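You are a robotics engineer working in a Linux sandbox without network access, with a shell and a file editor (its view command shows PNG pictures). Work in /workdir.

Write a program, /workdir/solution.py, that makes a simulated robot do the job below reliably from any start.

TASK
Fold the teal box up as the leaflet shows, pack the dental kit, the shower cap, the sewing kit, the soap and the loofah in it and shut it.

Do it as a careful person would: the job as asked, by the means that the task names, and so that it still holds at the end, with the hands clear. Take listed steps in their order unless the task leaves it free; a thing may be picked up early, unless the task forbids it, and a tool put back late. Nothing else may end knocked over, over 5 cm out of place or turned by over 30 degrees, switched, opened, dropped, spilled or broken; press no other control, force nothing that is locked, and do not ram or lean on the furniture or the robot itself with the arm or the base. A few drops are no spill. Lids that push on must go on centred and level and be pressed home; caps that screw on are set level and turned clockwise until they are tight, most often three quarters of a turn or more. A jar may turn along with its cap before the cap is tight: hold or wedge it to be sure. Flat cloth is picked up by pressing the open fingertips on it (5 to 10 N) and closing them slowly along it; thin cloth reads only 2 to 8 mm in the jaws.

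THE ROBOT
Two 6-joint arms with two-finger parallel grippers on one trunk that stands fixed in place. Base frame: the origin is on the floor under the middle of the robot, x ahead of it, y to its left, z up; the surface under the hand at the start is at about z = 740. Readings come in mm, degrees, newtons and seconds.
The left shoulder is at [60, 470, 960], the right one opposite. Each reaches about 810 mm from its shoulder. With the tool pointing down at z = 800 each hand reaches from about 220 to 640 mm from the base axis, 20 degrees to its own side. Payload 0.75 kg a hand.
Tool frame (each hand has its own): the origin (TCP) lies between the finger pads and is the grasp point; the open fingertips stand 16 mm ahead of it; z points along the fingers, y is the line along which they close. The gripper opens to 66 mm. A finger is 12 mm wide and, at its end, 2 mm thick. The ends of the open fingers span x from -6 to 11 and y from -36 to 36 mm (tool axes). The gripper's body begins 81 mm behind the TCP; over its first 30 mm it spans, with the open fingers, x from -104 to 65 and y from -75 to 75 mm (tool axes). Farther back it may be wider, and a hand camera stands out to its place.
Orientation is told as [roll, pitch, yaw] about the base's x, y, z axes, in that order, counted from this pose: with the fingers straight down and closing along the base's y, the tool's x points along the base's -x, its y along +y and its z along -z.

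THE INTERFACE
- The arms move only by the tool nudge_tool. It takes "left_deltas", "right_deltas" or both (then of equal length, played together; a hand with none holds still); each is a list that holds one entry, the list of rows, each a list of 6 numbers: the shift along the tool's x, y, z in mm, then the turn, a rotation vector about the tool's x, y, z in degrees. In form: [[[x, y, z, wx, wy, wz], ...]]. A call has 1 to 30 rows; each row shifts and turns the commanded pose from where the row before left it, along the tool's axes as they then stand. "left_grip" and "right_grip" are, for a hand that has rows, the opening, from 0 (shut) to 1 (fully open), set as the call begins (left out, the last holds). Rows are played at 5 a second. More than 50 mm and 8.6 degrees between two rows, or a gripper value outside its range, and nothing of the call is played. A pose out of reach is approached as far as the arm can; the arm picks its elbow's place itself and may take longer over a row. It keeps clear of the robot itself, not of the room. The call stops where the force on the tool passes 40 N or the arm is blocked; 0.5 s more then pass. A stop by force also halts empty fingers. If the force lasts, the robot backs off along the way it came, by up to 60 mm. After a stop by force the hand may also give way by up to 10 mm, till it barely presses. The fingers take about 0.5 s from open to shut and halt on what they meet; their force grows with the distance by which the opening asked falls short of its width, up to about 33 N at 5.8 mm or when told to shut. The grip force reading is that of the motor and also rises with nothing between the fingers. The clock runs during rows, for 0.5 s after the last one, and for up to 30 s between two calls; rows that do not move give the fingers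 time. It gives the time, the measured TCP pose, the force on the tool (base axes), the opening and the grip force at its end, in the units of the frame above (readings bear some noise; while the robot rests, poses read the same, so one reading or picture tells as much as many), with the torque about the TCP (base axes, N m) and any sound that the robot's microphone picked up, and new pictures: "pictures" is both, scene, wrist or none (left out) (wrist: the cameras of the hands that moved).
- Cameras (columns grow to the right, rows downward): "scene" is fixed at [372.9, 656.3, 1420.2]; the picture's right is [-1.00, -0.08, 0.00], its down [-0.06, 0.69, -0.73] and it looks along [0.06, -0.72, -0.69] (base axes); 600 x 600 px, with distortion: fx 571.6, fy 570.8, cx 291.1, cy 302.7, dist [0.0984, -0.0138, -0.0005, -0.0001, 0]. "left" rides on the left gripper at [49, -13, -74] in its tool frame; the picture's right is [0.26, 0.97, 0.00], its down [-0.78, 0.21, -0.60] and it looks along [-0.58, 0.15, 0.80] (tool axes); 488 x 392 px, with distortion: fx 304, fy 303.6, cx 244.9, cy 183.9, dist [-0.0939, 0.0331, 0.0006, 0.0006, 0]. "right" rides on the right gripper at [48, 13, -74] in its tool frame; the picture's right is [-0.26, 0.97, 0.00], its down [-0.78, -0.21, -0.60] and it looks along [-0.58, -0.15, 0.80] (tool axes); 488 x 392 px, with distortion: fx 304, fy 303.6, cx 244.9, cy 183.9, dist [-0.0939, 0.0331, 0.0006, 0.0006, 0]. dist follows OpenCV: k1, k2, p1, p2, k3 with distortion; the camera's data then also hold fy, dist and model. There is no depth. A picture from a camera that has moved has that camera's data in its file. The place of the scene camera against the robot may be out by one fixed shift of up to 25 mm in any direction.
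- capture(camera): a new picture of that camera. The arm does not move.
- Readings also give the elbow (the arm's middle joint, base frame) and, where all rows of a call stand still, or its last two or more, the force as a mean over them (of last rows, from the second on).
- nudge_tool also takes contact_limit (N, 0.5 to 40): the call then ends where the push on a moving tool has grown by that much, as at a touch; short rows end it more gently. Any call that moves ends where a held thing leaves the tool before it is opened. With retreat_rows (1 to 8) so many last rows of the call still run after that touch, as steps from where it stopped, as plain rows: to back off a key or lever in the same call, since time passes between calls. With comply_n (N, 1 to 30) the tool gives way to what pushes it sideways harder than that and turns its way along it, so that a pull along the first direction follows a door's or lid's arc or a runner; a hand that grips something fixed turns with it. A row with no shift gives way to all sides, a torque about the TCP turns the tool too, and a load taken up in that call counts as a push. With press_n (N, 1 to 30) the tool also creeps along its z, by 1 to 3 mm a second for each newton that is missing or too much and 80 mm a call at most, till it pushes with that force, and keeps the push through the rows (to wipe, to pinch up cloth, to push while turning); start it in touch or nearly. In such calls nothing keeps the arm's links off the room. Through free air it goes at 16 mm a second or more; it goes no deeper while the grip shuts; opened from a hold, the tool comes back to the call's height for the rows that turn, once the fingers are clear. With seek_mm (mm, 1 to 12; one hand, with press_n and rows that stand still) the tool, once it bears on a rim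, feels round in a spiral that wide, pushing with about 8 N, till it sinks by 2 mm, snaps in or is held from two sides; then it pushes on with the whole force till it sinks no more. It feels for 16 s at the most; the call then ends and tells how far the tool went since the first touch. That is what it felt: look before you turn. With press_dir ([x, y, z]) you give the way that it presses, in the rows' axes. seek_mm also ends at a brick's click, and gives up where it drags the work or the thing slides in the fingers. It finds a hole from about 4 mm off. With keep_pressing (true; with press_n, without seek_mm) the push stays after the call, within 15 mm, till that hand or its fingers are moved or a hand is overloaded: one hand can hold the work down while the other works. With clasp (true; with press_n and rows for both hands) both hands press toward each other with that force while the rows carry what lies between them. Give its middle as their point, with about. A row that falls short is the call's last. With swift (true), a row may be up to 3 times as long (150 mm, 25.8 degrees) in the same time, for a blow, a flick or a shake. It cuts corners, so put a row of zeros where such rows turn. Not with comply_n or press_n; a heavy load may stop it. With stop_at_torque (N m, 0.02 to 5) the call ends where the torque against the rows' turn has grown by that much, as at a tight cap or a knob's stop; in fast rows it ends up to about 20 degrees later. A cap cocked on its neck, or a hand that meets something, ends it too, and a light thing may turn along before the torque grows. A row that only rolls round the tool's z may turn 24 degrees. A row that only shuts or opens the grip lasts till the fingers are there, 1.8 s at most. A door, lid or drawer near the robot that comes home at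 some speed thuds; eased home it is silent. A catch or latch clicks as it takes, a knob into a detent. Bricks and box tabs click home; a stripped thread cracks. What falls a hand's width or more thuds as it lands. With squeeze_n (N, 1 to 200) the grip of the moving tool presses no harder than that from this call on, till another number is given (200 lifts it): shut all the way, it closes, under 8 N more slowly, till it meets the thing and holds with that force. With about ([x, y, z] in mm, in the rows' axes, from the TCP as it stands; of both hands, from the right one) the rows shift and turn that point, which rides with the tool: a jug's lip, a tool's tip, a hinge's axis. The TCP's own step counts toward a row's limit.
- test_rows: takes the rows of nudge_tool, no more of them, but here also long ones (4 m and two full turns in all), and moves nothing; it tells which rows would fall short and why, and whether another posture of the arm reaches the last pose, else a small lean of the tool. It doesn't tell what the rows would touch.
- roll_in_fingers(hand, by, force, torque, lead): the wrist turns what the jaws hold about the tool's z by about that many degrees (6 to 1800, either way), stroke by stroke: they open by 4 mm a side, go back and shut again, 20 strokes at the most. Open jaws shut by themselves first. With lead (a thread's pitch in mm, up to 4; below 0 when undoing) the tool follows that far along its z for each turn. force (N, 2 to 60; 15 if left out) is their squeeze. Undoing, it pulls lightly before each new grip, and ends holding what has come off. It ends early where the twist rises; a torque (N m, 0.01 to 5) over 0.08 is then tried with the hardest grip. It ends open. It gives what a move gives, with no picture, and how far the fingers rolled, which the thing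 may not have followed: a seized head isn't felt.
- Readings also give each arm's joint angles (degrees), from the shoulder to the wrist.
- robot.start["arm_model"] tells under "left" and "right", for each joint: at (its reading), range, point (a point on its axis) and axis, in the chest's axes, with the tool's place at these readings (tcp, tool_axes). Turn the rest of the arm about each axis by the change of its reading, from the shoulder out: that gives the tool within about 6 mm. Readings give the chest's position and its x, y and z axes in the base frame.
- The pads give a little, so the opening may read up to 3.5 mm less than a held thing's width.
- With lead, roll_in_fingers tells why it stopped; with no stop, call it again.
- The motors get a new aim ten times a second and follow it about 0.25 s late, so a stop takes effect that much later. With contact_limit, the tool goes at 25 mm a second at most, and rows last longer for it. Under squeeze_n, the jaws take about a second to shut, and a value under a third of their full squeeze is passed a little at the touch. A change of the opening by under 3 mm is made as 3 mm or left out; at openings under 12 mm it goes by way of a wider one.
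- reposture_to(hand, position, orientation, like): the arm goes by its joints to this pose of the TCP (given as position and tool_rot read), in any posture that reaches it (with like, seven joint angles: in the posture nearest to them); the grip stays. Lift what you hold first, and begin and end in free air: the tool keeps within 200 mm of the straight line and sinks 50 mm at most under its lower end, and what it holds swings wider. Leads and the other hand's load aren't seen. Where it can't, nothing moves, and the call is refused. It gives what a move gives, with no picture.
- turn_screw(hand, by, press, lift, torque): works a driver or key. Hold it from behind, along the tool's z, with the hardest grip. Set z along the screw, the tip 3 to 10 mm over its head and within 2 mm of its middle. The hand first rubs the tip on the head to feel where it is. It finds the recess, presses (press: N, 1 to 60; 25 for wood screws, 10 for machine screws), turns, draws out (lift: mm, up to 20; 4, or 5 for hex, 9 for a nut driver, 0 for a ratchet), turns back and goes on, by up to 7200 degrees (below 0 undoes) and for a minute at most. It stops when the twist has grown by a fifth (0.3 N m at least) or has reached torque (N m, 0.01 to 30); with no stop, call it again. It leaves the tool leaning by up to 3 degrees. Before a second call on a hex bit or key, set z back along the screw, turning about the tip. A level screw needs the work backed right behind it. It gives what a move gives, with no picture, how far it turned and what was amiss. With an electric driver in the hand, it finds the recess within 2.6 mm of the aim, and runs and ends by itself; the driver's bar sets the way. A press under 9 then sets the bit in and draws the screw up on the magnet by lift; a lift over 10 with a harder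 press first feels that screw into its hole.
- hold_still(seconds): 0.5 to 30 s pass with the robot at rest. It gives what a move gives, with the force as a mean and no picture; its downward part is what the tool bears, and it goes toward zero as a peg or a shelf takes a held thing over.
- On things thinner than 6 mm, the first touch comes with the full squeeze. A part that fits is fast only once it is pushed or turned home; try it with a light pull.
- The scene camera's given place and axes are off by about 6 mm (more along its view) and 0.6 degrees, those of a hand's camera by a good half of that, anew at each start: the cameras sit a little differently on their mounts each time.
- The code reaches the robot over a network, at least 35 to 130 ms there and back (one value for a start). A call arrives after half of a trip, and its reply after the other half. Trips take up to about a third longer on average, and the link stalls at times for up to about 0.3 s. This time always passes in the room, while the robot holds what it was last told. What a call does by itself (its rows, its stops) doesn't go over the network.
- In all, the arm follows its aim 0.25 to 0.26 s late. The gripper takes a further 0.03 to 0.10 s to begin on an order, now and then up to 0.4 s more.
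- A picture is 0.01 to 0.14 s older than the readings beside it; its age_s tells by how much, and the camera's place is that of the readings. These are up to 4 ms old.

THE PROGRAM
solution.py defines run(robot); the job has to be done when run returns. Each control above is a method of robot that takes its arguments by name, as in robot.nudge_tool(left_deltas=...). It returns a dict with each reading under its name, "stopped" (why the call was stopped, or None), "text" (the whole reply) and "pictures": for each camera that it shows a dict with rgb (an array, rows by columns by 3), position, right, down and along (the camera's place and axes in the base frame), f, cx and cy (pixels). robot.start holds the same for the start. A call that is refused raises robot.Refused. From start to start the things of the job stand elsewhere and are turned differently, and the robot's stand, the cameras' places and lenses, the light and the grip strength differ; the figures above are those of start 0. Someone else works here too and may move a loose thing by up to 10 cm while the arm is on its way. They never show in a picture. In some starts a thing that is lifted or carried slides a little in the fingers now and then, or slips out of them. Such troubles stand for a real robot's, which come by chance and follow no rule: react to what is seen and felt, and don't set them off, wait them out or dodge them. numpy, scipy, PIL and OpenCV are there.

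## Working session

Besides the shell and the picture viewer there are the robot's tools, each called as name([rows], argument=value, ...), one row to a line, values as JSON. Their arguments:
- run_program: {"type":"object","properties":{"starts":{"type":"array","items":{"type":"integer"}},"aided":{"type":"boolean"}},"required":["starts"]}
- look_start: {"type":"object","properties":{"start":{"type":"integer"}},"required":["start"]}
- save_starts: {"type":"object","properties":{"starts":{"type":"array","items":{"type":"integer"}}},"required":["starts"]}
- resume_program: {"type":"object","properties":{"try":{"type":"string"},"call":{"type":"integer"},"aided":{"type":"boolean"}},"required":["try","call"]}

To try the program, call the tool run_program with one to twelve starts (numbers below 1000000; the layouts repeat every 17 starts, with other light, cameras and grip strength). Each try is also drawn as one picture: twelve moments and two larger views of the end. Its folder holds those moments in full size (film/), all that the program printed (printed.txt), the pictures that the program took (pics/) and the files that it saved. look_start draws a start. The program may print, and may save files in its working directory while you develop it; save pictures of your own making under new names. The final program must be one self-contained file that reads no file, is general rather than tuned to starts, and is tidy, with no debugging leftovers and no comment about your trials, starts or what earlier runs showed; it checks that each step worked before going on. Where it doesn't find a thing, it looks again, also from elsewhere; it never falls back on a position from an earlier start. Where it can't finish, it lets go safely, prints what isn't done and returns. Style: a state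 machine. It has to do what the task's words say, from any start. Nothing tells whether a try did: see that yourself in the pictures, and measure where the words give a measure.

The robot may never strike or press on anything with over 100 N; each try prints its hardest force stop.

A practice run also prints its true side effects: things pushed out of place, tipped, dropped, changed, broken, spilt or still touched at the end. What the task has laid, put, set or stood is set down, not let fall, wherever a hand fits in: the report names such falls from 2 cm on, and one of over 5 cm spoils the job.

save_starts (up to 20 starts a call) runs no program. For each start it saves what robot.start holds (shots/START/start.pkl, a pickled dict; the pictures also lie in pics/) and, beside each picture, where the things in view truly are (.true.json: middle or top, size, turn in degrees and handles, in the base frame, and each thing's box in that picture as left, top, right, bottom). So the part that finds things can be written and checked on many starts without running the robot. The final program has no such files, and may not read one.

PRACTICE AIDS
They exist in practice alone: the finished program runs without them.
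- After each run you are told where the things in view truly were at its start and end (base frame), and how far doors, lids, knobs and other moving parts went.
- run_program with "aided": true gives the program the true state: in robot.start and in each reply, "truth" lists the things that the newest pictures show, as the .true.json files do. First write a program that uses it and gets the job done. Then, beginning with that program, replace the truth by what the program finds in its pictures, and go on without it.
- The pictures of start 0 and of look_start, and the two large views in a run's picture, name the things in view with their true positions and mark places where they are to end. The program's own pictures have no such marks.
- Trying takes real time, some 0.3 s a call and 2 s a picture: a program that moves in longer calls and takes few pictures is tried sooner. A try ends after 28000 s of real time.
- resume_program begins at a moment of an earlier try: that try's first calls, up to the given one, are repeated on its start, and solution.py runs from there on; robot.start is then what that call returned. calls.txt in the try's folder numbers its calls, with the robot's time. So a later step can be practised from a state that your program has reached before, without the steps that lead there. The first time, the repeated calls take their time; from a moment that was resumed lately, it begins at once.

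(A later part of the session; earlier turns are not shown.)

View /workdir/v/all0.png

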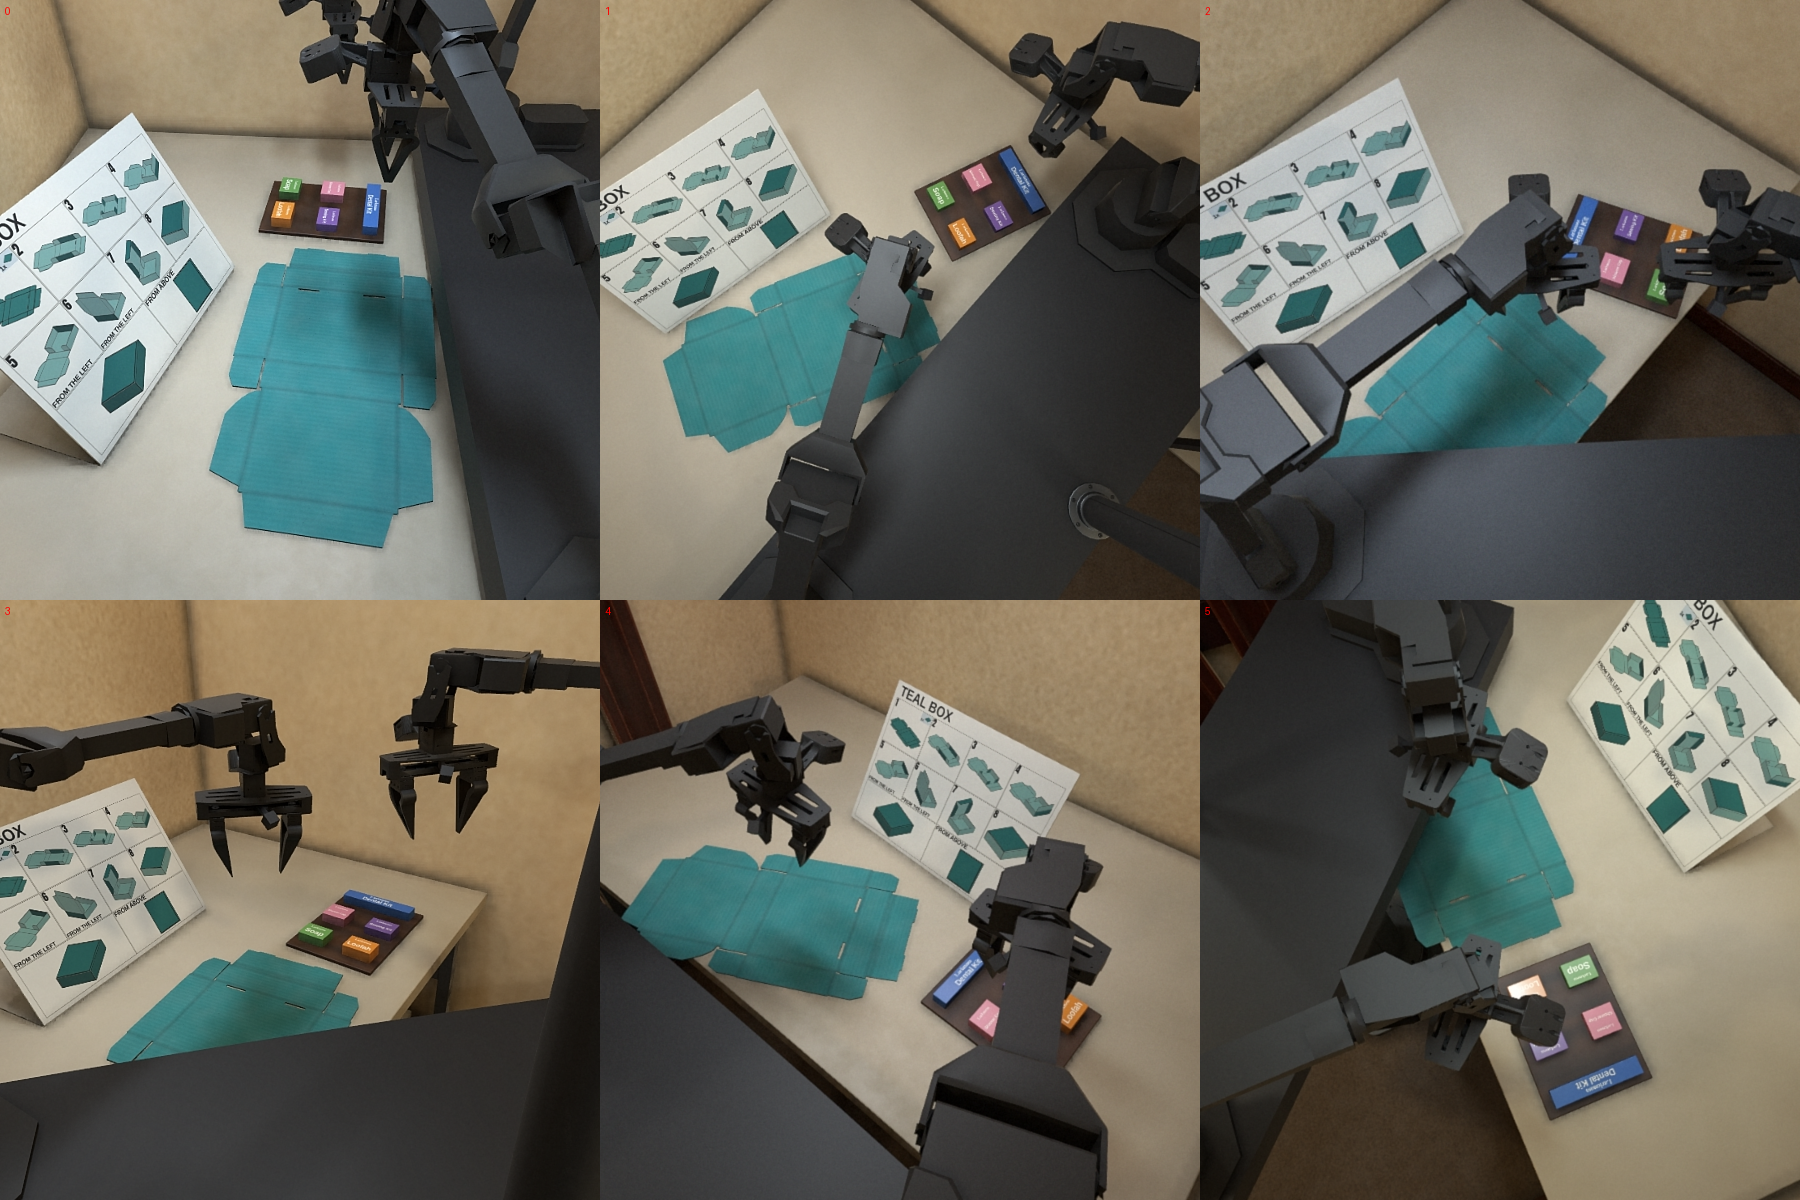

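View /workdir/v/all1.png

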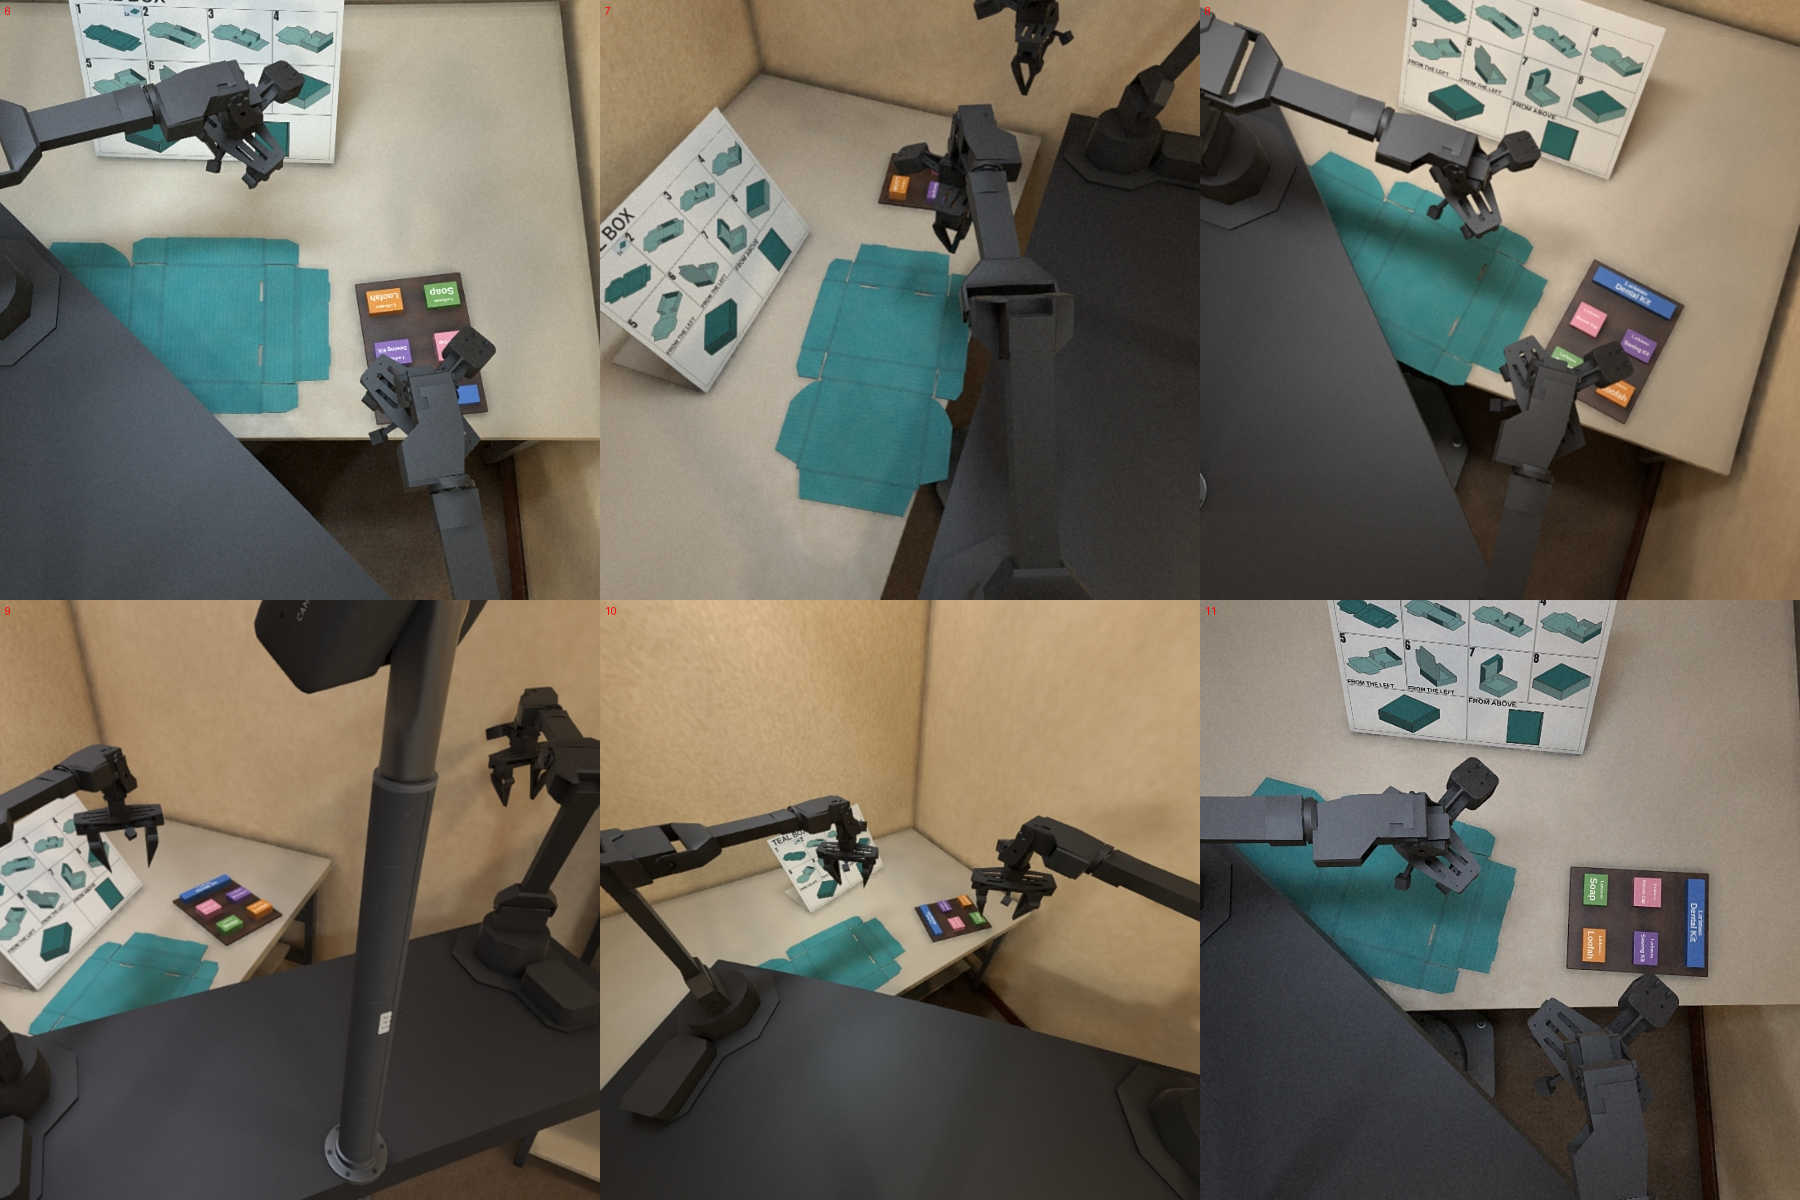

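View /workdir/v/all2.png

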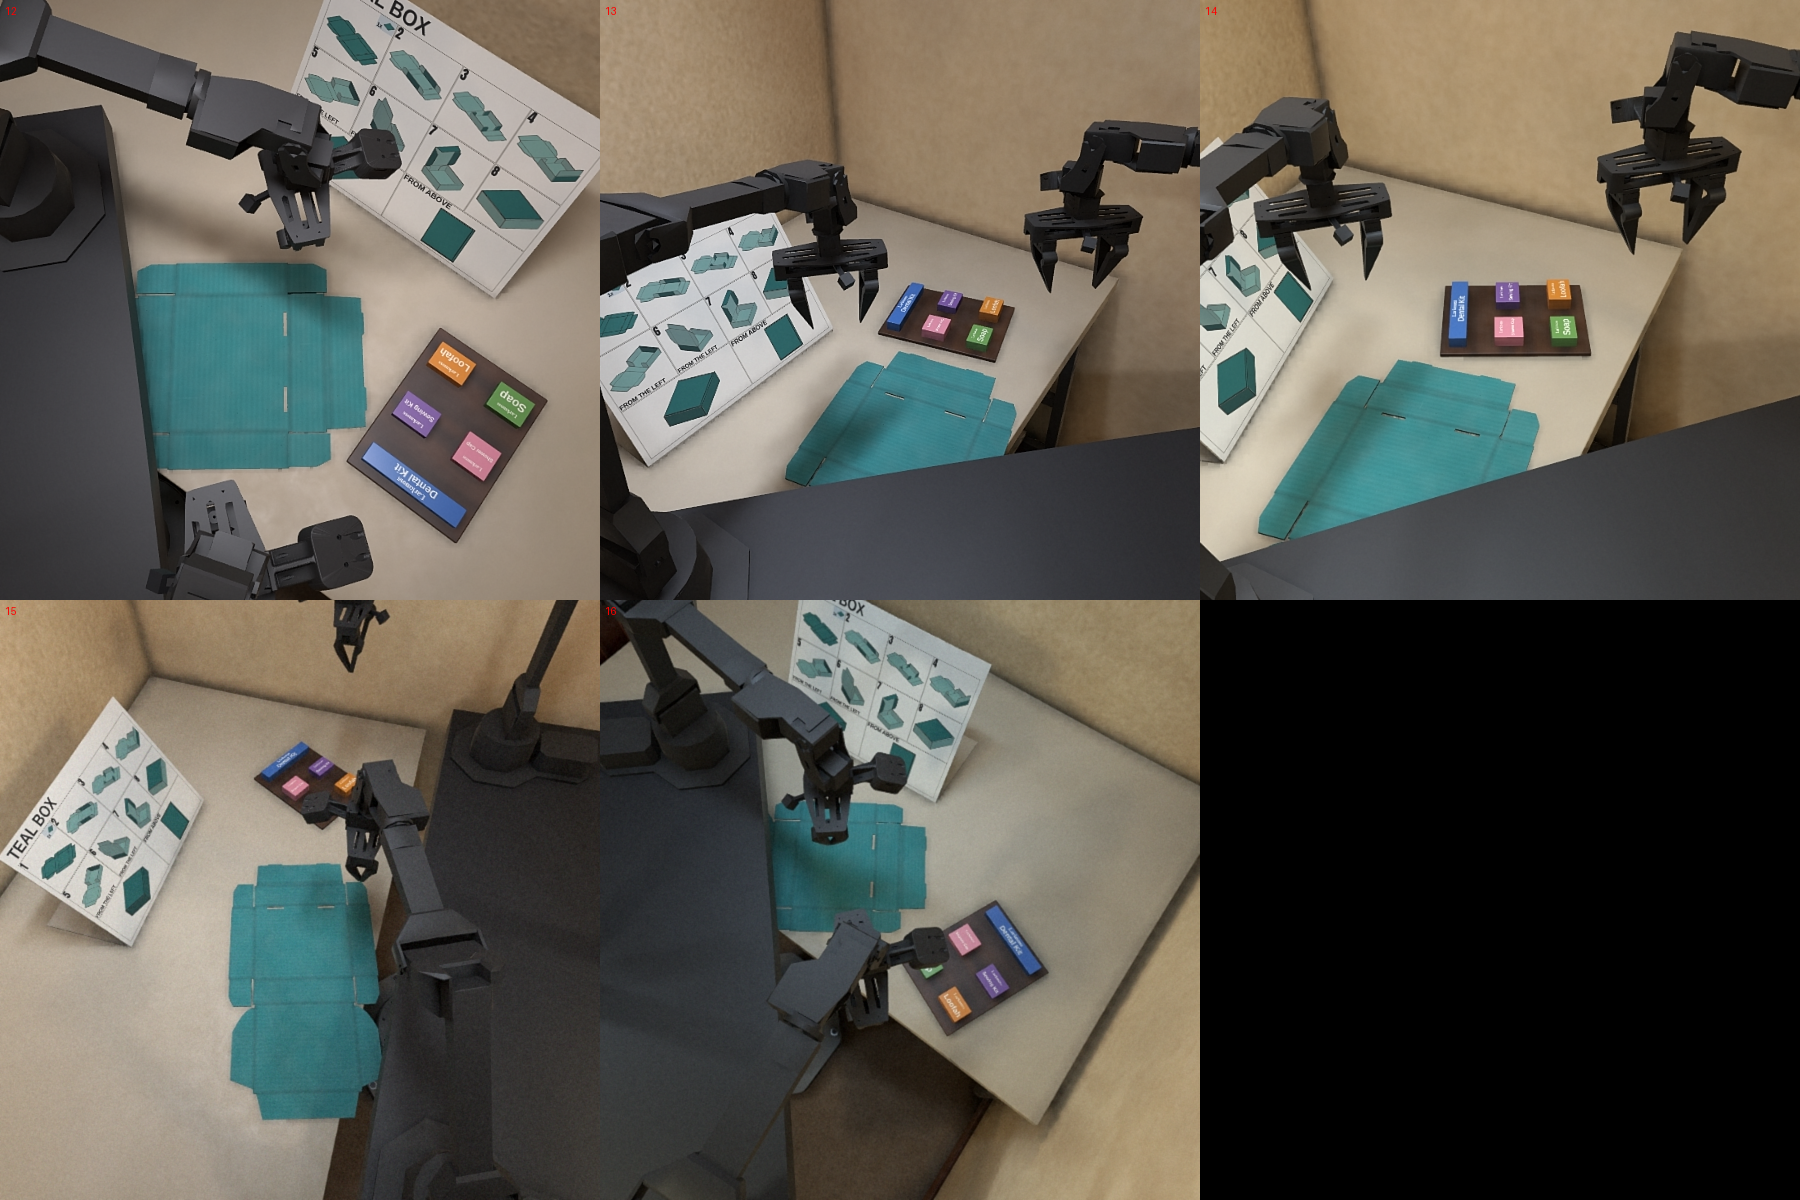

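```bash
cd /workdir; python3 -c "
import pickle, json, numpy as np
seen={}
for s in range(17):
    t={}
    for c in ['scene','left','right']:
        for x in json.load(open(f'shots/{s}/pics/000_{c}.true.json'))['things']:
            t[x['name']]=x
    b=t['teal box']; a=np.radians(b['yaw']); R=np.array([[np.cos(a),-np.sin(a),0],[np.sin(a),np.cos(a),0],[0,0,1]]); c=np.array(b['centre'])
    for n,x in t.items():
        if 'pivot' in x:
            ax=np.array(t.get('teal box back wall',x)['axis'])
            seen.setdefault(n,[]).append(np.r_[(x['centre']-c)@R,(x['pivot']-c)@R,np.array(x['axis'])@R,(np.array(x.get('handles',[c])[0])-c)@R])
        if 'leaflet' in n: print(s,x, ((x['centre']-c)@R).round())
for n,v in seen.items(): print(n,len(v),np.mean(v,0).round(1))
"
```

```text
6 {'name': 'welcome box leaflet', 'centre': [571.0, 509.0, 873.0], 'size': [420.0, 193.0, 265.0], 'yaw': -47.0, 'tilt': 0, 'foot_top_z': [740.0, 1005.0]} [395.   5. 132.]
12 {'name': 'welcome box leaflet', 'centre': [629.0, 454.0, 873.0], 'size': [420.0, 193.0, 265.0], 'yaw': -48.0, 'tilt': 0, 'foot_top_z': [740.0, 1005.0]} [ 298. -286.  132.]
14 {'name': 'welcome box leaflet', 'centre': [624.0, 440.0, 873.0], 'size': [420.0, 193.0, 265.0], 'yaw': -29.0, 'tilt': 0, 'foot_top_z': [740.0, 1005.0]} [ 360. -136.  132.]
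teal box left side 14 [-1.271e+02 -2.000e-01  0.000e+00 -1.014e+02 -1.000e-01  0.000e+00
 -0.000e+00  1.000e+00  0.000e+00  0.000e+00  0.000e+00  0.000e+00]
teal box front wall 17 [ 1.000e-01 -1.122e+02  0.000e+00  1.000e-01 -8.660e+01  0.000e+00
 -1.000e+00 -0.000e+00  0.000e+00  0.000e+00  0.000e+00  0.000e+00]
teal box left front ear 17 [-126.9 -112.5    0.  -127.5  -83.4    0.    -1.    -0.     0.  -116.6
 -135.3    0. ]
teal box wall top 17 [ 1.000e-01 -1.411e+02  0.000e+00  1.000e-01 -1.376e+02  0.000e+00
 -1.000e+00 -0.000e+00  0.000e+00  0.000e+00  0.000e+00  0.000e+00]
teal box back wall 16 [-1.000e-01  1.123e+02  0.000e+00  0.000e+00  8.670e+01  0.000e+00
  1.000e+00  0.000e+00  0.000e+00  0.000e+00  0.000e+00  0.000e+00]
teal box inner wall 17 [   0.2 -169.5    0.     0.  -144.4    0.    -1.    -0.     0.     0.3
 -186.8    0. ]
teal box left back ear 5 [-127.3  111.4    0.  -127.9   82.7    0.     1.     0.     0.  -117.4
  133.4    0. ]
teal box right side 17 [ 1.272e+02  1.000e-01  0.000e+00  1.015e+02  0.000e+00  0.000e+00
  0.000e+00 -1.000e+00  0.000e+00  0.000e+00  0.000e+00  0.000e+00]
teal box right front ear 14 [ 127.1 -112.4    0.   127.8  -83.     0.    -1.    -0.     0.   122.9
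 -135.1    0. ]
teal box right back ear 9 [127.  111.7   0.  127.9  83.3   0.    1.    0.    0.  122.9 133.7   0. ]
```

```bash
cd /workdir; python3 -c "
from PIL import Image
im=Image.open('shots/4/pics/000_scene.png').crop((240,70,490,320)).resize((1250,1250),Image.LANCZOS); im.save('v/a.png')
"
```

```text
(no output)
```

View /workdir/v/a.png

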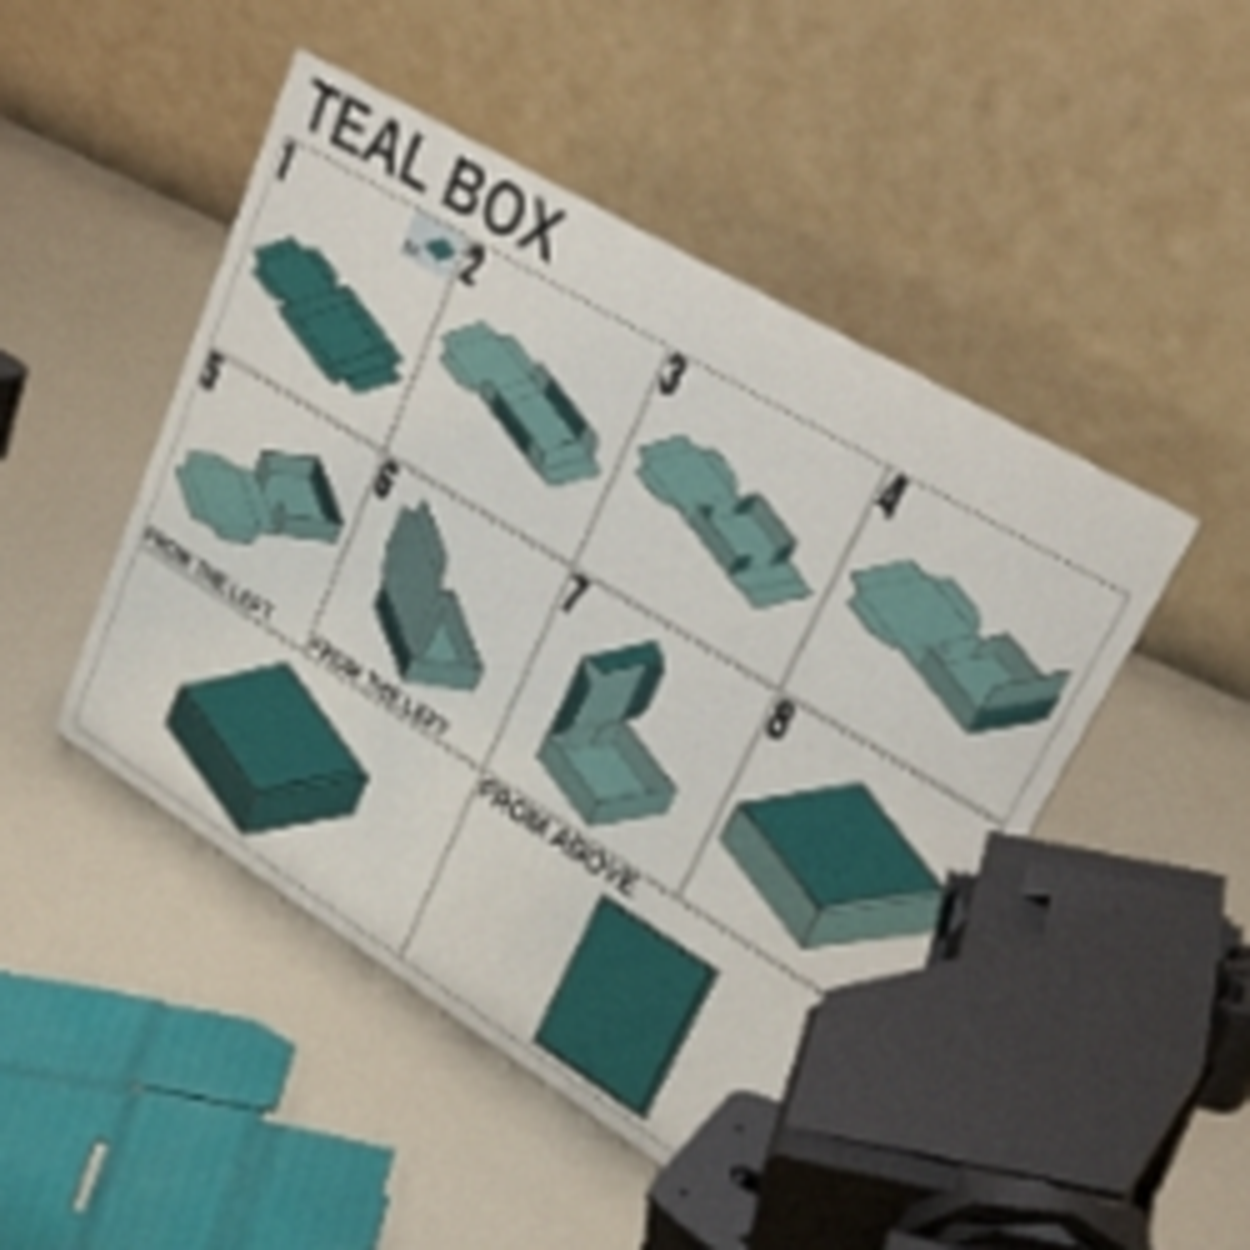

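```bash
cd /workdir; cat > solution.py <<'EOF'
import os, sys, json, time
import numpy as np
from scipy.spatial.transform import Rotation as Rot
D = np.diag([-1., 1., -1.])
def pose(r, h):
    return np.array(r[h + '_position'], float), Rot.from_euler('xyz', r[h + '_tool_rot'], degrees=True).as_matrix() @ D
def rows(p0, R0, p1, R1):
    rv = Rot.from_matrix(R0.T @ R1).as_rotvec()
    n = max(1, int(np.ceil(max(np.linalg.norm(p1 - p0) / 30, np.degrees(np.linalg.norm(rv)) / 8))))
    out = []
    for i in range(n):
        R = R0 @ Rot.from_rotvec(rv * i / n).as_matrix()
        out.append([*(R.T @ (p1 - p0) / n), *np.degrees(rv / n)])
    return [[list(map(float, r)) for r in out]]
def E(r, p, y): return Rot.from_euler('xyz', [r, p, y], degrees=True).as_matrix() @ D
def run(robot):
    print(os.getcwd(), os.listdir('.'), os.path.exists('/workdir/shots'), [a for a in dir(robot) if not a.startswith('_')])
    r = robot.start
    print(r.keys())
    p, R = pose(r, 'left')
    for i in range(3):
        r = robot.nudge_tool(left_deltas=[[[0, 0, 0, 0, 0, 0]]])
        print(r['time'], r['left_position'], r['left_tool_rot'])
    print(r['text'], r.keys())
    for q, Q in [([330, 230, 950], E(0, -10, -35)), ([400, 150, 950], E(0, -10, -35)), ([370, 260, 950], E(0, -10, -35)), ([300, 260, 950], E(0, 35, 0)), ([340, 20, 950], E(0, 35, 0)), ([340, -80, 850], E(30, 30, 0)), ([300, 360, 900], E(0, 35, 0))]:
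        q = np.array(q, float)
        print(robot.test_rows(left_deltas=rows(p, R, q, Q))['text'])
        r = robot.nudge_tool(left_deltas=rows(p, R, q, Q), pictures='wrist')
        p, R = q, Q
        print(q, r['text'])
        print([t for t in r['truth'] if 'lid' in str(t) or 'flap' in str(t)])
    print(r['truth'])
EOF
```

```text
(no output)
```

run_program(starts=[0], aided=true)

```text
start 0: the program ran to its end; ended at 18 s after 17 calls; force stops 0; side effects: none; picture: runs/003_start0/film.png
truly, at the start (base frame, mm): teal box middle [330.0, 3.0, 741.0], turned -4.0 degrees; dental kit middle [268.0, -315.0, 758.0], turned 85.0 degrees; teal box inside top [330.0, 5.0, 743.0], turned -4.0 degrees; shower cap middle [346.0, -369.0, 758.0], turned 85.0 degrees; sewing kit middle [353.0, -274.0, 756.0], turned 85.0 degrees; soap middle [433.0, -376.0, 757.0], turned 85.0 degrees; loofah middle [441.0, -281.0, 759.0], turned 85.0 degrees; sundries board middle [359.0, -322.0, 744.0], turned 85.0 degrees; teal box left side middle [203.0, 12.0, 741.0], turned to 0.0 degrees (shut 90.0, open 0.0); teal box front wall middle [322.0, -109.0, 741.0], turned to -0.0 degrees (shut 90.0, open 0.0); teal box left front ear middle [195.0, -100.0, 741.0], turned to -0.0 degrees (shut 90.0, open 0.0); teal box wall top middle [320.0, -138.0, 741.0], turned to -0.0 degrees (shut 90.0, open 0.0); teal box back wall middle [338.0, 115.0, 741.0], turned to -0.0 degrees (shut 90.0, open 0.0); teal box inner wall middle [318.0, -166.0, 741.0], turned to -0.0 degrees (shut 90.0, open 0.0); teal box left back ear middle [212.0, 123.0, 741.0], turned to 0.0 degrees (shut 90.0, open 0.0); teal box right side middle [457.0, -6.0, 741.0], turned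 to 0.0 degrees (shut 90.0, open 0.0)
truly, at the end (base frame, mm): teal box middle [330.0, 3.0, 741.0], turned -4.0 degrees; dental kit middle [268.0, -315.0, 758.0], turned 85.0 degrees; teal box inside top [330.0, 5.0, 743.0], turned -4.0 degrees; shower cap middle [346.0, -369.0, 758.0], turned 85.0 degrees; sewing kit middle [353.0, -274.0, 756.0], turned 85.0 degrees; soap middle [433.0, -376.0, 757.0], turned 85.0 degrees; loofah middle [441.0, -281.0, 759.0], turned 85.0 degrees; teal box left lid wing middle [230.0, 233.0, 741.0], turned to 0.0 degrees (shut 90.0, open 0.0); teal box lid flap middle [354.0, 324.0, 741.0], turned to 0.0 degrees (shut 90.0, open 0.0); teal box lid middle [346.0, 222.0, 741.0], turned to 0.0 degrees (shut 90.0, open 0.0); teal box left back ear middle [212.0, 123.0, 741.0], turned to 0.0 degrees (shut 90.0, open 0.0); sundries board middle [359.0, -322.0, 744.0], turned 85.0 degrees; teal box back wall middle [338.0, 115.0, 741.0], turned to -0.0 degrees (shut 90.0, open 0.0); teal box right lid wing middle [463.0, 216.0, 741.0], turned to 0.0 degrees (shut 90.0, open 0.0); teal box left side middle [203.0, 12.0, 741.0], turned to 0.0 degrees (shut 90.0, open 0.0); teal box inner wall middle [318.0, -166.0, 741.0], turned to -0.0 degrees (shut 90.0, open 0.0)
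truly, parts that move: teal box left side turns from 90 (shut) to 0 (open) degrees: 0 at the start, 0 to 0 on the way, 0 at the end; teal box front wall turns from 90 (shut) to 0 (open) degrees: -0 at the start, -0 to -0 on the way, -0 at the end; teal box left front ear turns from 90 (shut) to 0 (open) degrees: -0 at the start, -0 to -0 on the way, -0 at the end; teal box wall top turns from 90 (shut) to 0 (open) degrees: -0 at the start, -0 to -0 on the way, -0 at the end; teal box back wall turns from 90 (shut) to 0 (open) degrees: -0 at the start, -0 to -0 on the way, -0 at the end; teal box inner wall turns from 90 (shut) to 0 (open) degrees: -0 at the start, -0 to -0 on the way, -0 at the end; teal box left back ear turns from 90 (shut) to 0 (open) degrees: 0 at the start, 0 to 0 on the way, 0 at the end; teal box right side turns from 90 (shut) to 0 (open) degrees: 0 at the start, 0 to 0 on the way, 0 at the end
'size': [150.0, 28.0, 20.0], 'yaw': 85.0, 'tilt': 0, 'foot_top_z': [748.0, 768.0]}, {'name': 'teal box inside', 'top': [330.0, 5.0, 743.0], 'size': [176.0, 136.0], 'yaw': -4.0}, {'name': 'shower cap', 'centre': [346.0, -369.0, 758.0], 'size': [50.0, 46.0, 20.0], 'yaw': 85.0, 'tilt': 0, 'foot_top_z': [748.0, 768.0]}, {'name': 'sewing kit', 'centre': [353.0, -274.0, 756.0], 'size': [56.0, 40.0, 17.0], 'yaw': 85.0, 'tilt': 0, 'foot_top_z': [748.0, 765.0]}, {'name': 'soap', 'centre': [433.0, -376.0, 757.0], 'size': [54.0, 40.0, 19.0], 'yaw': 85.0, 'tilt': 0, 'foot_top_z': [748.0, 767.0]}, {'name': 'loofah', 'centre': [441.0, -281.0, 759.0], 'size': [56.0, 38.0, 22.0], 'yaw': 85.0, 'tilt': 0, 'foot_top_z': [748.0, 770.0]}, {'name': 'teal box left lid wing', 'centre': [230.0, 233.0, 741.0], 'handles': [[216.0, 246.0, 741.0]], 'moves': 'turns', 'axis': [0.07, 1.0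, 0.0], 'pivot': [249.0, 229.0, 741.0], 'now': 0.0, 'shut_open': [90.0, 0.0]}, {'name': 'teal box lid flap', 'centre': [354.0, 324.0, 741.0], 'handles': [[355.0, 338.0, 741.0]], 'moves': 'turns', 'axis': [1.0, -0.07, 0.0], 'pivot': [352.0, 303.0, 741.0], 'now': 0.0, 'shut_open': [90.0, 0.0]}, {'name': 'teal box lid', 'centre': [346.0, 222.0, 741.0], 'moves': 'turns', 'axis': [1.0, -0.07, 0.0], 'pivot': [340.0, 140.0, 741.0], 'now': 0.0, 'shut_open': [90.0, 0.0]}, {'name': 'teal box left back ear', 'centre': [212.0, 123.0, 741.0], 'handles': [[223.0, 145.0, 741.0]], 'moves': 'turns', 'axis': [1.0, -0.07, 0.0], 'pivot': [209.0, 95.0, 741.0], 'now': 0.0, 'shut_open': [90.0, 0.0]}, {'name': 'sundries board', 'centre': [359.0, -322.0, 744.0], 'size': [180.0, 240.0, 8.0], 'yaw': 85.0, 'tilt': 0, 'foot_top_z': [740.0, 748.0]}, {'name': 'teal box back wall', 'centre': [338.0, 115.0, 741.0], 'moves': 'turns', 'axis': [1.0, -0.07, 0.0], 'pivot': [337.0, 89.0, 741.0], 'now': -0.0, 'shut_open': [90.0, 0.0]}, {'name': 'teal box right lid wing', 'centre': [463.0, 216.0, 741.0], 'handles': [[479.0, 227.0, 741.0]], 'moves': 'turns', 'axis': [-0.07, -1.0, 0.0], 'pivot': [443.0, 215.0, 741.0], 'now': 0.0, 'shut_open': [90.0, 0.0]}, {'name': 'teal box left side', 'centre': [203.0, 12.0, 741.0], 'moves': 'turns', 'axis': [0.07, 1.0, 0.0], 'pivot': [229.0, 10.0, 741.0], 'now': 0.0, 'shut_open': [90.0, 0.0]}, {'name': 'teal box inner wall', 'centre': [318.0, -166.0, 741.0], 'handles': [[317.0, -183.0, 741.0]], 'moves': 'turns', 'axis': [-1.0, 0.07, 0.0], 'pivot': [320.0, -141.0, 741.0], 'now': -0.0, 'shut_open': [90.0, 0.0]}]
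```

```bash
cd /workdir; ls -R runs/003_start0; cat runs/003_start0/calls.txt | cut -c1-200; grep -v -e right_ -e chest -e elbow runs/003_start0/printed.txt | cut -c1-330 | head -90
```

```text
runs/003_start0:
calls.txt
film
film.png
pics
printed.txt
solution.py

runs/003_start0/film:
00_0s.png
01_0s.png
02_5s.png
03_5s.png
04_5s.png
05_10s.png
06_10s.png
07_18s.png
08_18s.png
09_18s.png
10_18s.png
11_18s.png

runs/003_start0/pics:
000_left.json
000_left.png
000_right.json
000_right.png
000_scene.json
000_scene.png
005_left.json
005_left.png
008_left.json
008_left.png
010_left.json
010_left.png
012_left.json
012_left.png
015_left.json
015_left.png
017_left.json
017_left.png
019_left.json
019_left.png
1 0.8 s nudge_tool
2 1.6 s nudge_tool
3 2.4 s nudge_tool
4 2.6 s test_rows
5 5.2 s nudge_tool
6 5.3 s test_rows
7 6.7 s nudge_tool
8 6.8 s test_rows
9 8.2 s nudge_tool
10 8.2 s test_rows
11 10.4 s nudge_tool
12 10.5 s test_rows
13 12.9 s nudge_tool
14 13.0 s test_rows
15 14.1 s nudge_tool
16 14.2 s test_rows
17 17.7 s nudge_tool
/workdir/runs/003_start0 ['.link', 'solution.py', 'printed.txt', 'pics'] True ['Refused', 'start']
0.8 [288.0, -15.7, 1026.1] [1.8, 0.9, -0.4]
1.6 [288.0, -15.7, 1026.1] [1.8, 0.9, -0.4]
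2.4 [288.0, -15.7, 1026.1] [1.8, 0.9, -0.4]
time: 2.4
left_position: [288.0, -15.7, 1026.1]
left_tool_rot: [1.8, 0.9, -0.4]
left_wrist_force: [0.4, 1.2, -3.2]
left_mean force: [0.09, 0.65, -3.27]
left_wrist_torque: [-0.18, -0.13, 0.04]
left_gripper_width: 66.0
left_gripper_force: 0.2
left_joint angles: [64.9, 49.9, 0.0, 16.9, 0.1, 115.2, 64.5]
left joints allow a turn about the tool's z of: [240.0, -110.0]
every row is in reach
[330. 230. 950.] time: 5.2
left_position: [328.3, 230.9, 946.5]
left_tool_rot: [-0.4, -9.6, -34.8]
left_wrist_force: [4.6, -6.1, 0.7]
left_wrist_torque: [0.16, 0.06, 0.01]
left_gripper_width: 66.0
left_gripper_force: 0.0
left_joint angles: [42.1, -1.7, 0.0, 114.9, -1.0, 57.3, 7.7]
left joints allow a turn about the tool's z of: [180.0, -160.0]
[{'name': 'teal box lid', 'centre': [346.0, 222.0, 741.0], 'moves': 'turns', 'axis': [1.0, -0.07, 0.0], 'pivot': [340.0, 140.0, 741.0], 'now': 0.0, 'shut_open': [90.0, 0.0]}, {'name': 'teal box lid flap', 'centre': [354.0, 324.0, 741.0], 'handles': [[355.0, 338.0, 741.0]], 'moves': 'turns', 'axis': [1.0, -0.07, 0.0], 'pivot': [3
every row is in reach
[400. 150. 950.] time: 6.7
left_position: [396.8, 153.8, 950.4]
left_tool_rot: [-0.7, -10.1, -34.7]
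left_wrist_force: [-5.7, 5.3, -2.3]
left_wrist_torque: [-0.15, -0.08, -0.02]
left_gripper_width: 66.0
left_gripper_force: 0.1
left_joint angles: [43.6, 15.9, 0.0, 90.6, -0.9, 63.4, 9.1]
left joints allow a turn about the tool's z of: [180.0, -160.0]
[{'name': 'teal box lid', 'centre': [346.0, 222.0, 741.0], 'moves': 'turns', 'axis': [1.0, -0.07, 0.0], 'pivot': [340.0, 140.0, 741.0], 'now': 0.0, 'shut_open': [90.0, 0.0]}, {'name': 'teal box right lid wing', 'centre': [463.0, 216.0, 741.0], 'handles': [[479.0, 227.0, 741.0]], 'moves': 'turns', 'axis': [-0.07, -1.0, 0.0], 'piv
every row is in reach
[370. 260. 950.] time: 8.2
left_position: [370.6, 256.6, 946.3]
left_tool_rot: [-0.7, -9.6, -34.8]
left_wrist_force: [5.9, -3.9, -0.3]
left_wrist_torque: [0.18, 0.11, -0.02]
left_gripper_width: 66.0
left_gripper_force: 0.0
left_joint angles: [34.1, 1.4, 0.0, 111.2, 0.9, 57.9, -1.2]
left joints allow a turn about the tool's z of: [170.0, -170.0]
[{'name': 'teal box lid', 'centre': [346.0, 222.0, 741.0], 'moves': 'turns', 'axis': [1.0, -0.07, 0.0], 'pivot': [340.0, 140.0, 741.0], 'now': 0.0, 'shut_open': [90.0, 0.0]}, {'name': 'teal box lid flap', 'centre': [354.0, 324.0, 741.0], 'handles': [[355.0, 338.0, 741.0]], 'moves': 'turns', 'axis': [1.0, -0.07, 0.0], 'pivot': [3
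every row is in reach
[300. 260. 950.] time: 10.4
left_position: [298.8, 260.1, 950.8]
left_tool_rot: [-1.0, 34.8, -1.1]
left_wrist_force: [-6.3, 3.9, -1.5]
left_wrist_torque: [-0.03, -0.2, -0.01]
left_gripper_width: 66.0
left_gripper_force: 0.1
left_joint angles: [30.6, 14.9, 0.0, 98.6, 17.4, 96.9, 27.2]
left joints allow a turn about the tool's z of: [200.0, -140.0]
[{'name': 'teal box lid', 'centre': [346.0, 222.0, 741.0], 'moves': 'turns', 'axis': [1.0, -0.07, 0.0], 'pivot': [340.0, 140.0, 741.0], 'now': 0.0, 'shut_open': [90.0, 0.0]}, {'name': 'teal box left lid wing', 'centre': [230.0, 233.0, 741.0], 'handles': [[216.0, 246.0, 741.0]], 'moves': 'turns', 'axis': [0.07, 1.0, 0.0], 'pivot'
left hand would fall short: row 9 (row 9: joint 5 at its end (1 is at the shoulder); short by 15.0 mm and 0.0 degrees; no clear posture reaches the last pose from here; it does with the tool turned by [-25.0, 0.0, 17.0] degrees about the base axes)
[340.  20. 950.] time: 12.9
left_position: [337.3, 33.7, 951.1]
left_tool_rot: [-0.5, 34.9, -0.2]
left_wrist_force: [-4.8, 5.3, 0.4]
left_wrist_torque: [-0.11, -0.17, 0.07]
left_gripper_width: 66.0
left_gripper_force: 0.1
left_joint angles: [48.0, 61.7, 0.0, 15.9, 30.9, 123.1, 60.3]
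left hand out of reach, approached as far as the arm can: row 9 (row 9: joint 5 at its end (1 is at the shoulder); short by 14.0 mm and 0.0 degrees)
left joints allow a turn about the tool's z of: [230.0, -110.0]
[]
left hand would fall short: row 1, 2, 3, 4, 5 (row 1: joint 5 at its end (1 is at the shoulder); short by 26.0 mm and 6.0 degrees; no clear posture reaches the last pose from here)
[340. -80. 850.] time: 14.1
left_position: [336.9, 33.9, 942.0]
left_tool_rot: [0.3, 35.5, 0.4]
left_wrist_force: [-2.7, 2.6, -1.1]
left_wrist_torque: [-0.18, -0.09, 0.08]
left_gripper_width: 66.0
left_gripper_force: 0.0
left_joint angles: [48.0, 61.7, 0.0, 17.8, 30.6, 122.2, 59.8]
left hand out of reach, approached as far as the arm can: row 1 (row 1: joint 5 at its end (1 is at the shoulder); short by 27.0 mm and 6.0 degrees)
left joints allow a turn about the tool's z of: [230.0, -110.0]
[]
left hand would fall short: row 13, 14, 15 (row 13: the arm would meet the robot's body; short by 17.0 mm and 1.0 degrees; no clear posture reaches the last pose from here)
[300. 360. 900.] time: 17.7
left_position: [203.4, 357.3, 843.2]
left_tool_rot: [-27.7, 38.4, -3.5]
left_wrist_force: [3.2, -1.0, -0.5]
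left_wrist_torque: [-0.08, 0.21, 0.03]
left_gripper_width: 66.0
left_gripper_force: 0.1
```

```bash
cd /workdir; cat > mont.py <<'EOF'
import sys
from PIL import Image, ImageDraw
def mont(files, out, cols=3, scale=1.0):
    ims=[Image.open(f).convert('RGB') for f in files]
    w=int(max(i.width for i in ims)*scale); h=int(max(i.height for i in ims)*scale)
    rows=(len(ims)+cols-1)//cols
    W=Image.new('RGB',(w*cols,h*rows))
    for k,(f,i) in enumerate(zip(files,ims)):
        i=i.resize((int(i.width*scale),int(i.height*scale)),Image.LANCZOS)
        ImageDraw.Draw(i).text((4,4),f.split('/')[-1],fill=(255,255,0))
        W.paste(i,((k%cols)*w,(k//cols)*h))
    W.save(out)
if __name__=='__main__':
    mont(sys.argv[3:], 'v/a.png', int(sys.argv[1]), float(sys.argv[2]))
EOF
python3 mont.py 2 1.5 runs/003_start0/pics/{005,008,012,015}_left.png
```

```text
(no output)
```

View /workdir/v/a.png

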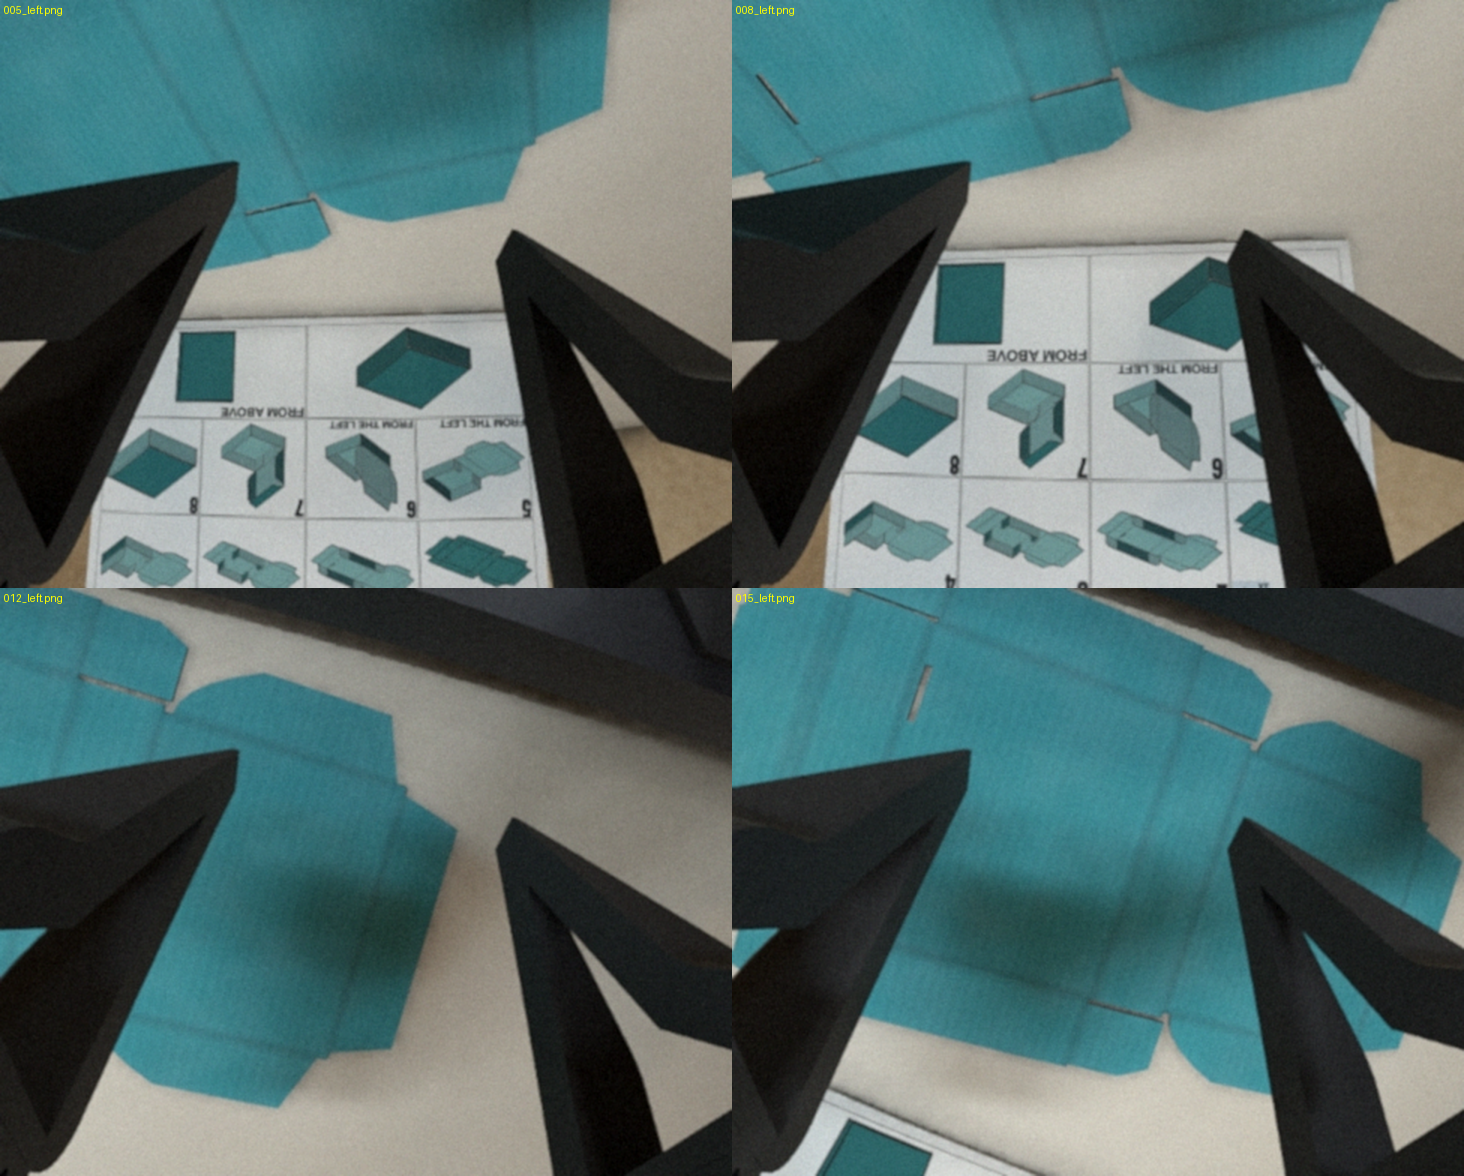

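```bash
cd /workdir; cat > dv.py <<'EOF'
import json, pickle, numpy as np, cv2
from PIL import Image
def loadpic(path):
    c=json.load(open(path.replace('.png','.json'))); c={k:(np.array(v) if isinstance(v,list) else v) for k,v in c.items()}
    c['rgb']=np.array(Image.open(path).convert('RGB')); return c
def proj(c,P):
    d=np.asarray(P,float)-c['position']; z=d@c['along']; x=d@c['right']/z; y=d@c['down']/z
    k1,k2,p1,p2,k3=c.get('dist',[0]*5); r=x*x+y*y; g=1+r*(k1+r*(k2+r*k3))
    return np.stack([c['cx']+c['f']*(x*g+2*p1*x*y+p2*(r+2*x*x)), c['cy']+c.get('fy',c['f'])*(y*g+p1*(r+2*y*y)+2*p2*x*y)],-1)
def rect(c,cx,cy,yaw,xr,yr,s=3,z=743):
    a=np.radians(yaw); X,Y=np.meshgrid(np.arange(xr[0],xr[1],1/s),np.arange(yr[1],yr[0],-1/s))
    P=np.stack([cx+X*np.cos(a)-Y*np.sin(a),cy+X*np.sin(a)+Y*np.cos(a),0*X+z],-1)
    uv=proj(c,P).astype(np.float32)
    im=cv2.remap(c['rgb'],uv[...,0],uv[...,1],cv2.INTER_CUBIC)
    return im
def grid(im,xr,yr,s,step=20):
    im=im.copy()
    for x in range(int(np.ceil(xr[0]/step))*step,xr[1],step):
        for y in range(int(np.ceil(yr[0]/step))*step,yr[1],step):
            cv2.circle(im,(int((x-xr[0])*s),int((yr[1]-y)*s)),1,(255,0,0),-1)
        cv2.putText(im,str(x),(int((x-xr[0])*s)-10,10),0,0.35,(255,0,0))
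    for y in range(int(np.ceil(yr[0]/step))*step,yr[1],step):
        cv2.putText(im,str(y),(0,int((yr[1]-y)*s)+3),0,0.35,(255,0,0))
    return im
EOF
python3 -c "
from dv import *
d=pickle.load(open('shots/0/start.pkl','rb'))
xr=(-180,180); yr=(-220,370)
a=grid(rect(d['pictures']['scene'],330,3,-4,xr,yr,2.2),xr,yr,2.2)
d=pickle.load(open('shots/12/start.pkl','rb'))
b=grid(rect(d['pictures']['scene'],296,210,80,xr,yr,2.2),xr,yr,2.2)
Image.fromarray(np.hstack([a,b])).save('v/a.png')
"
```

```text
(no output)
```

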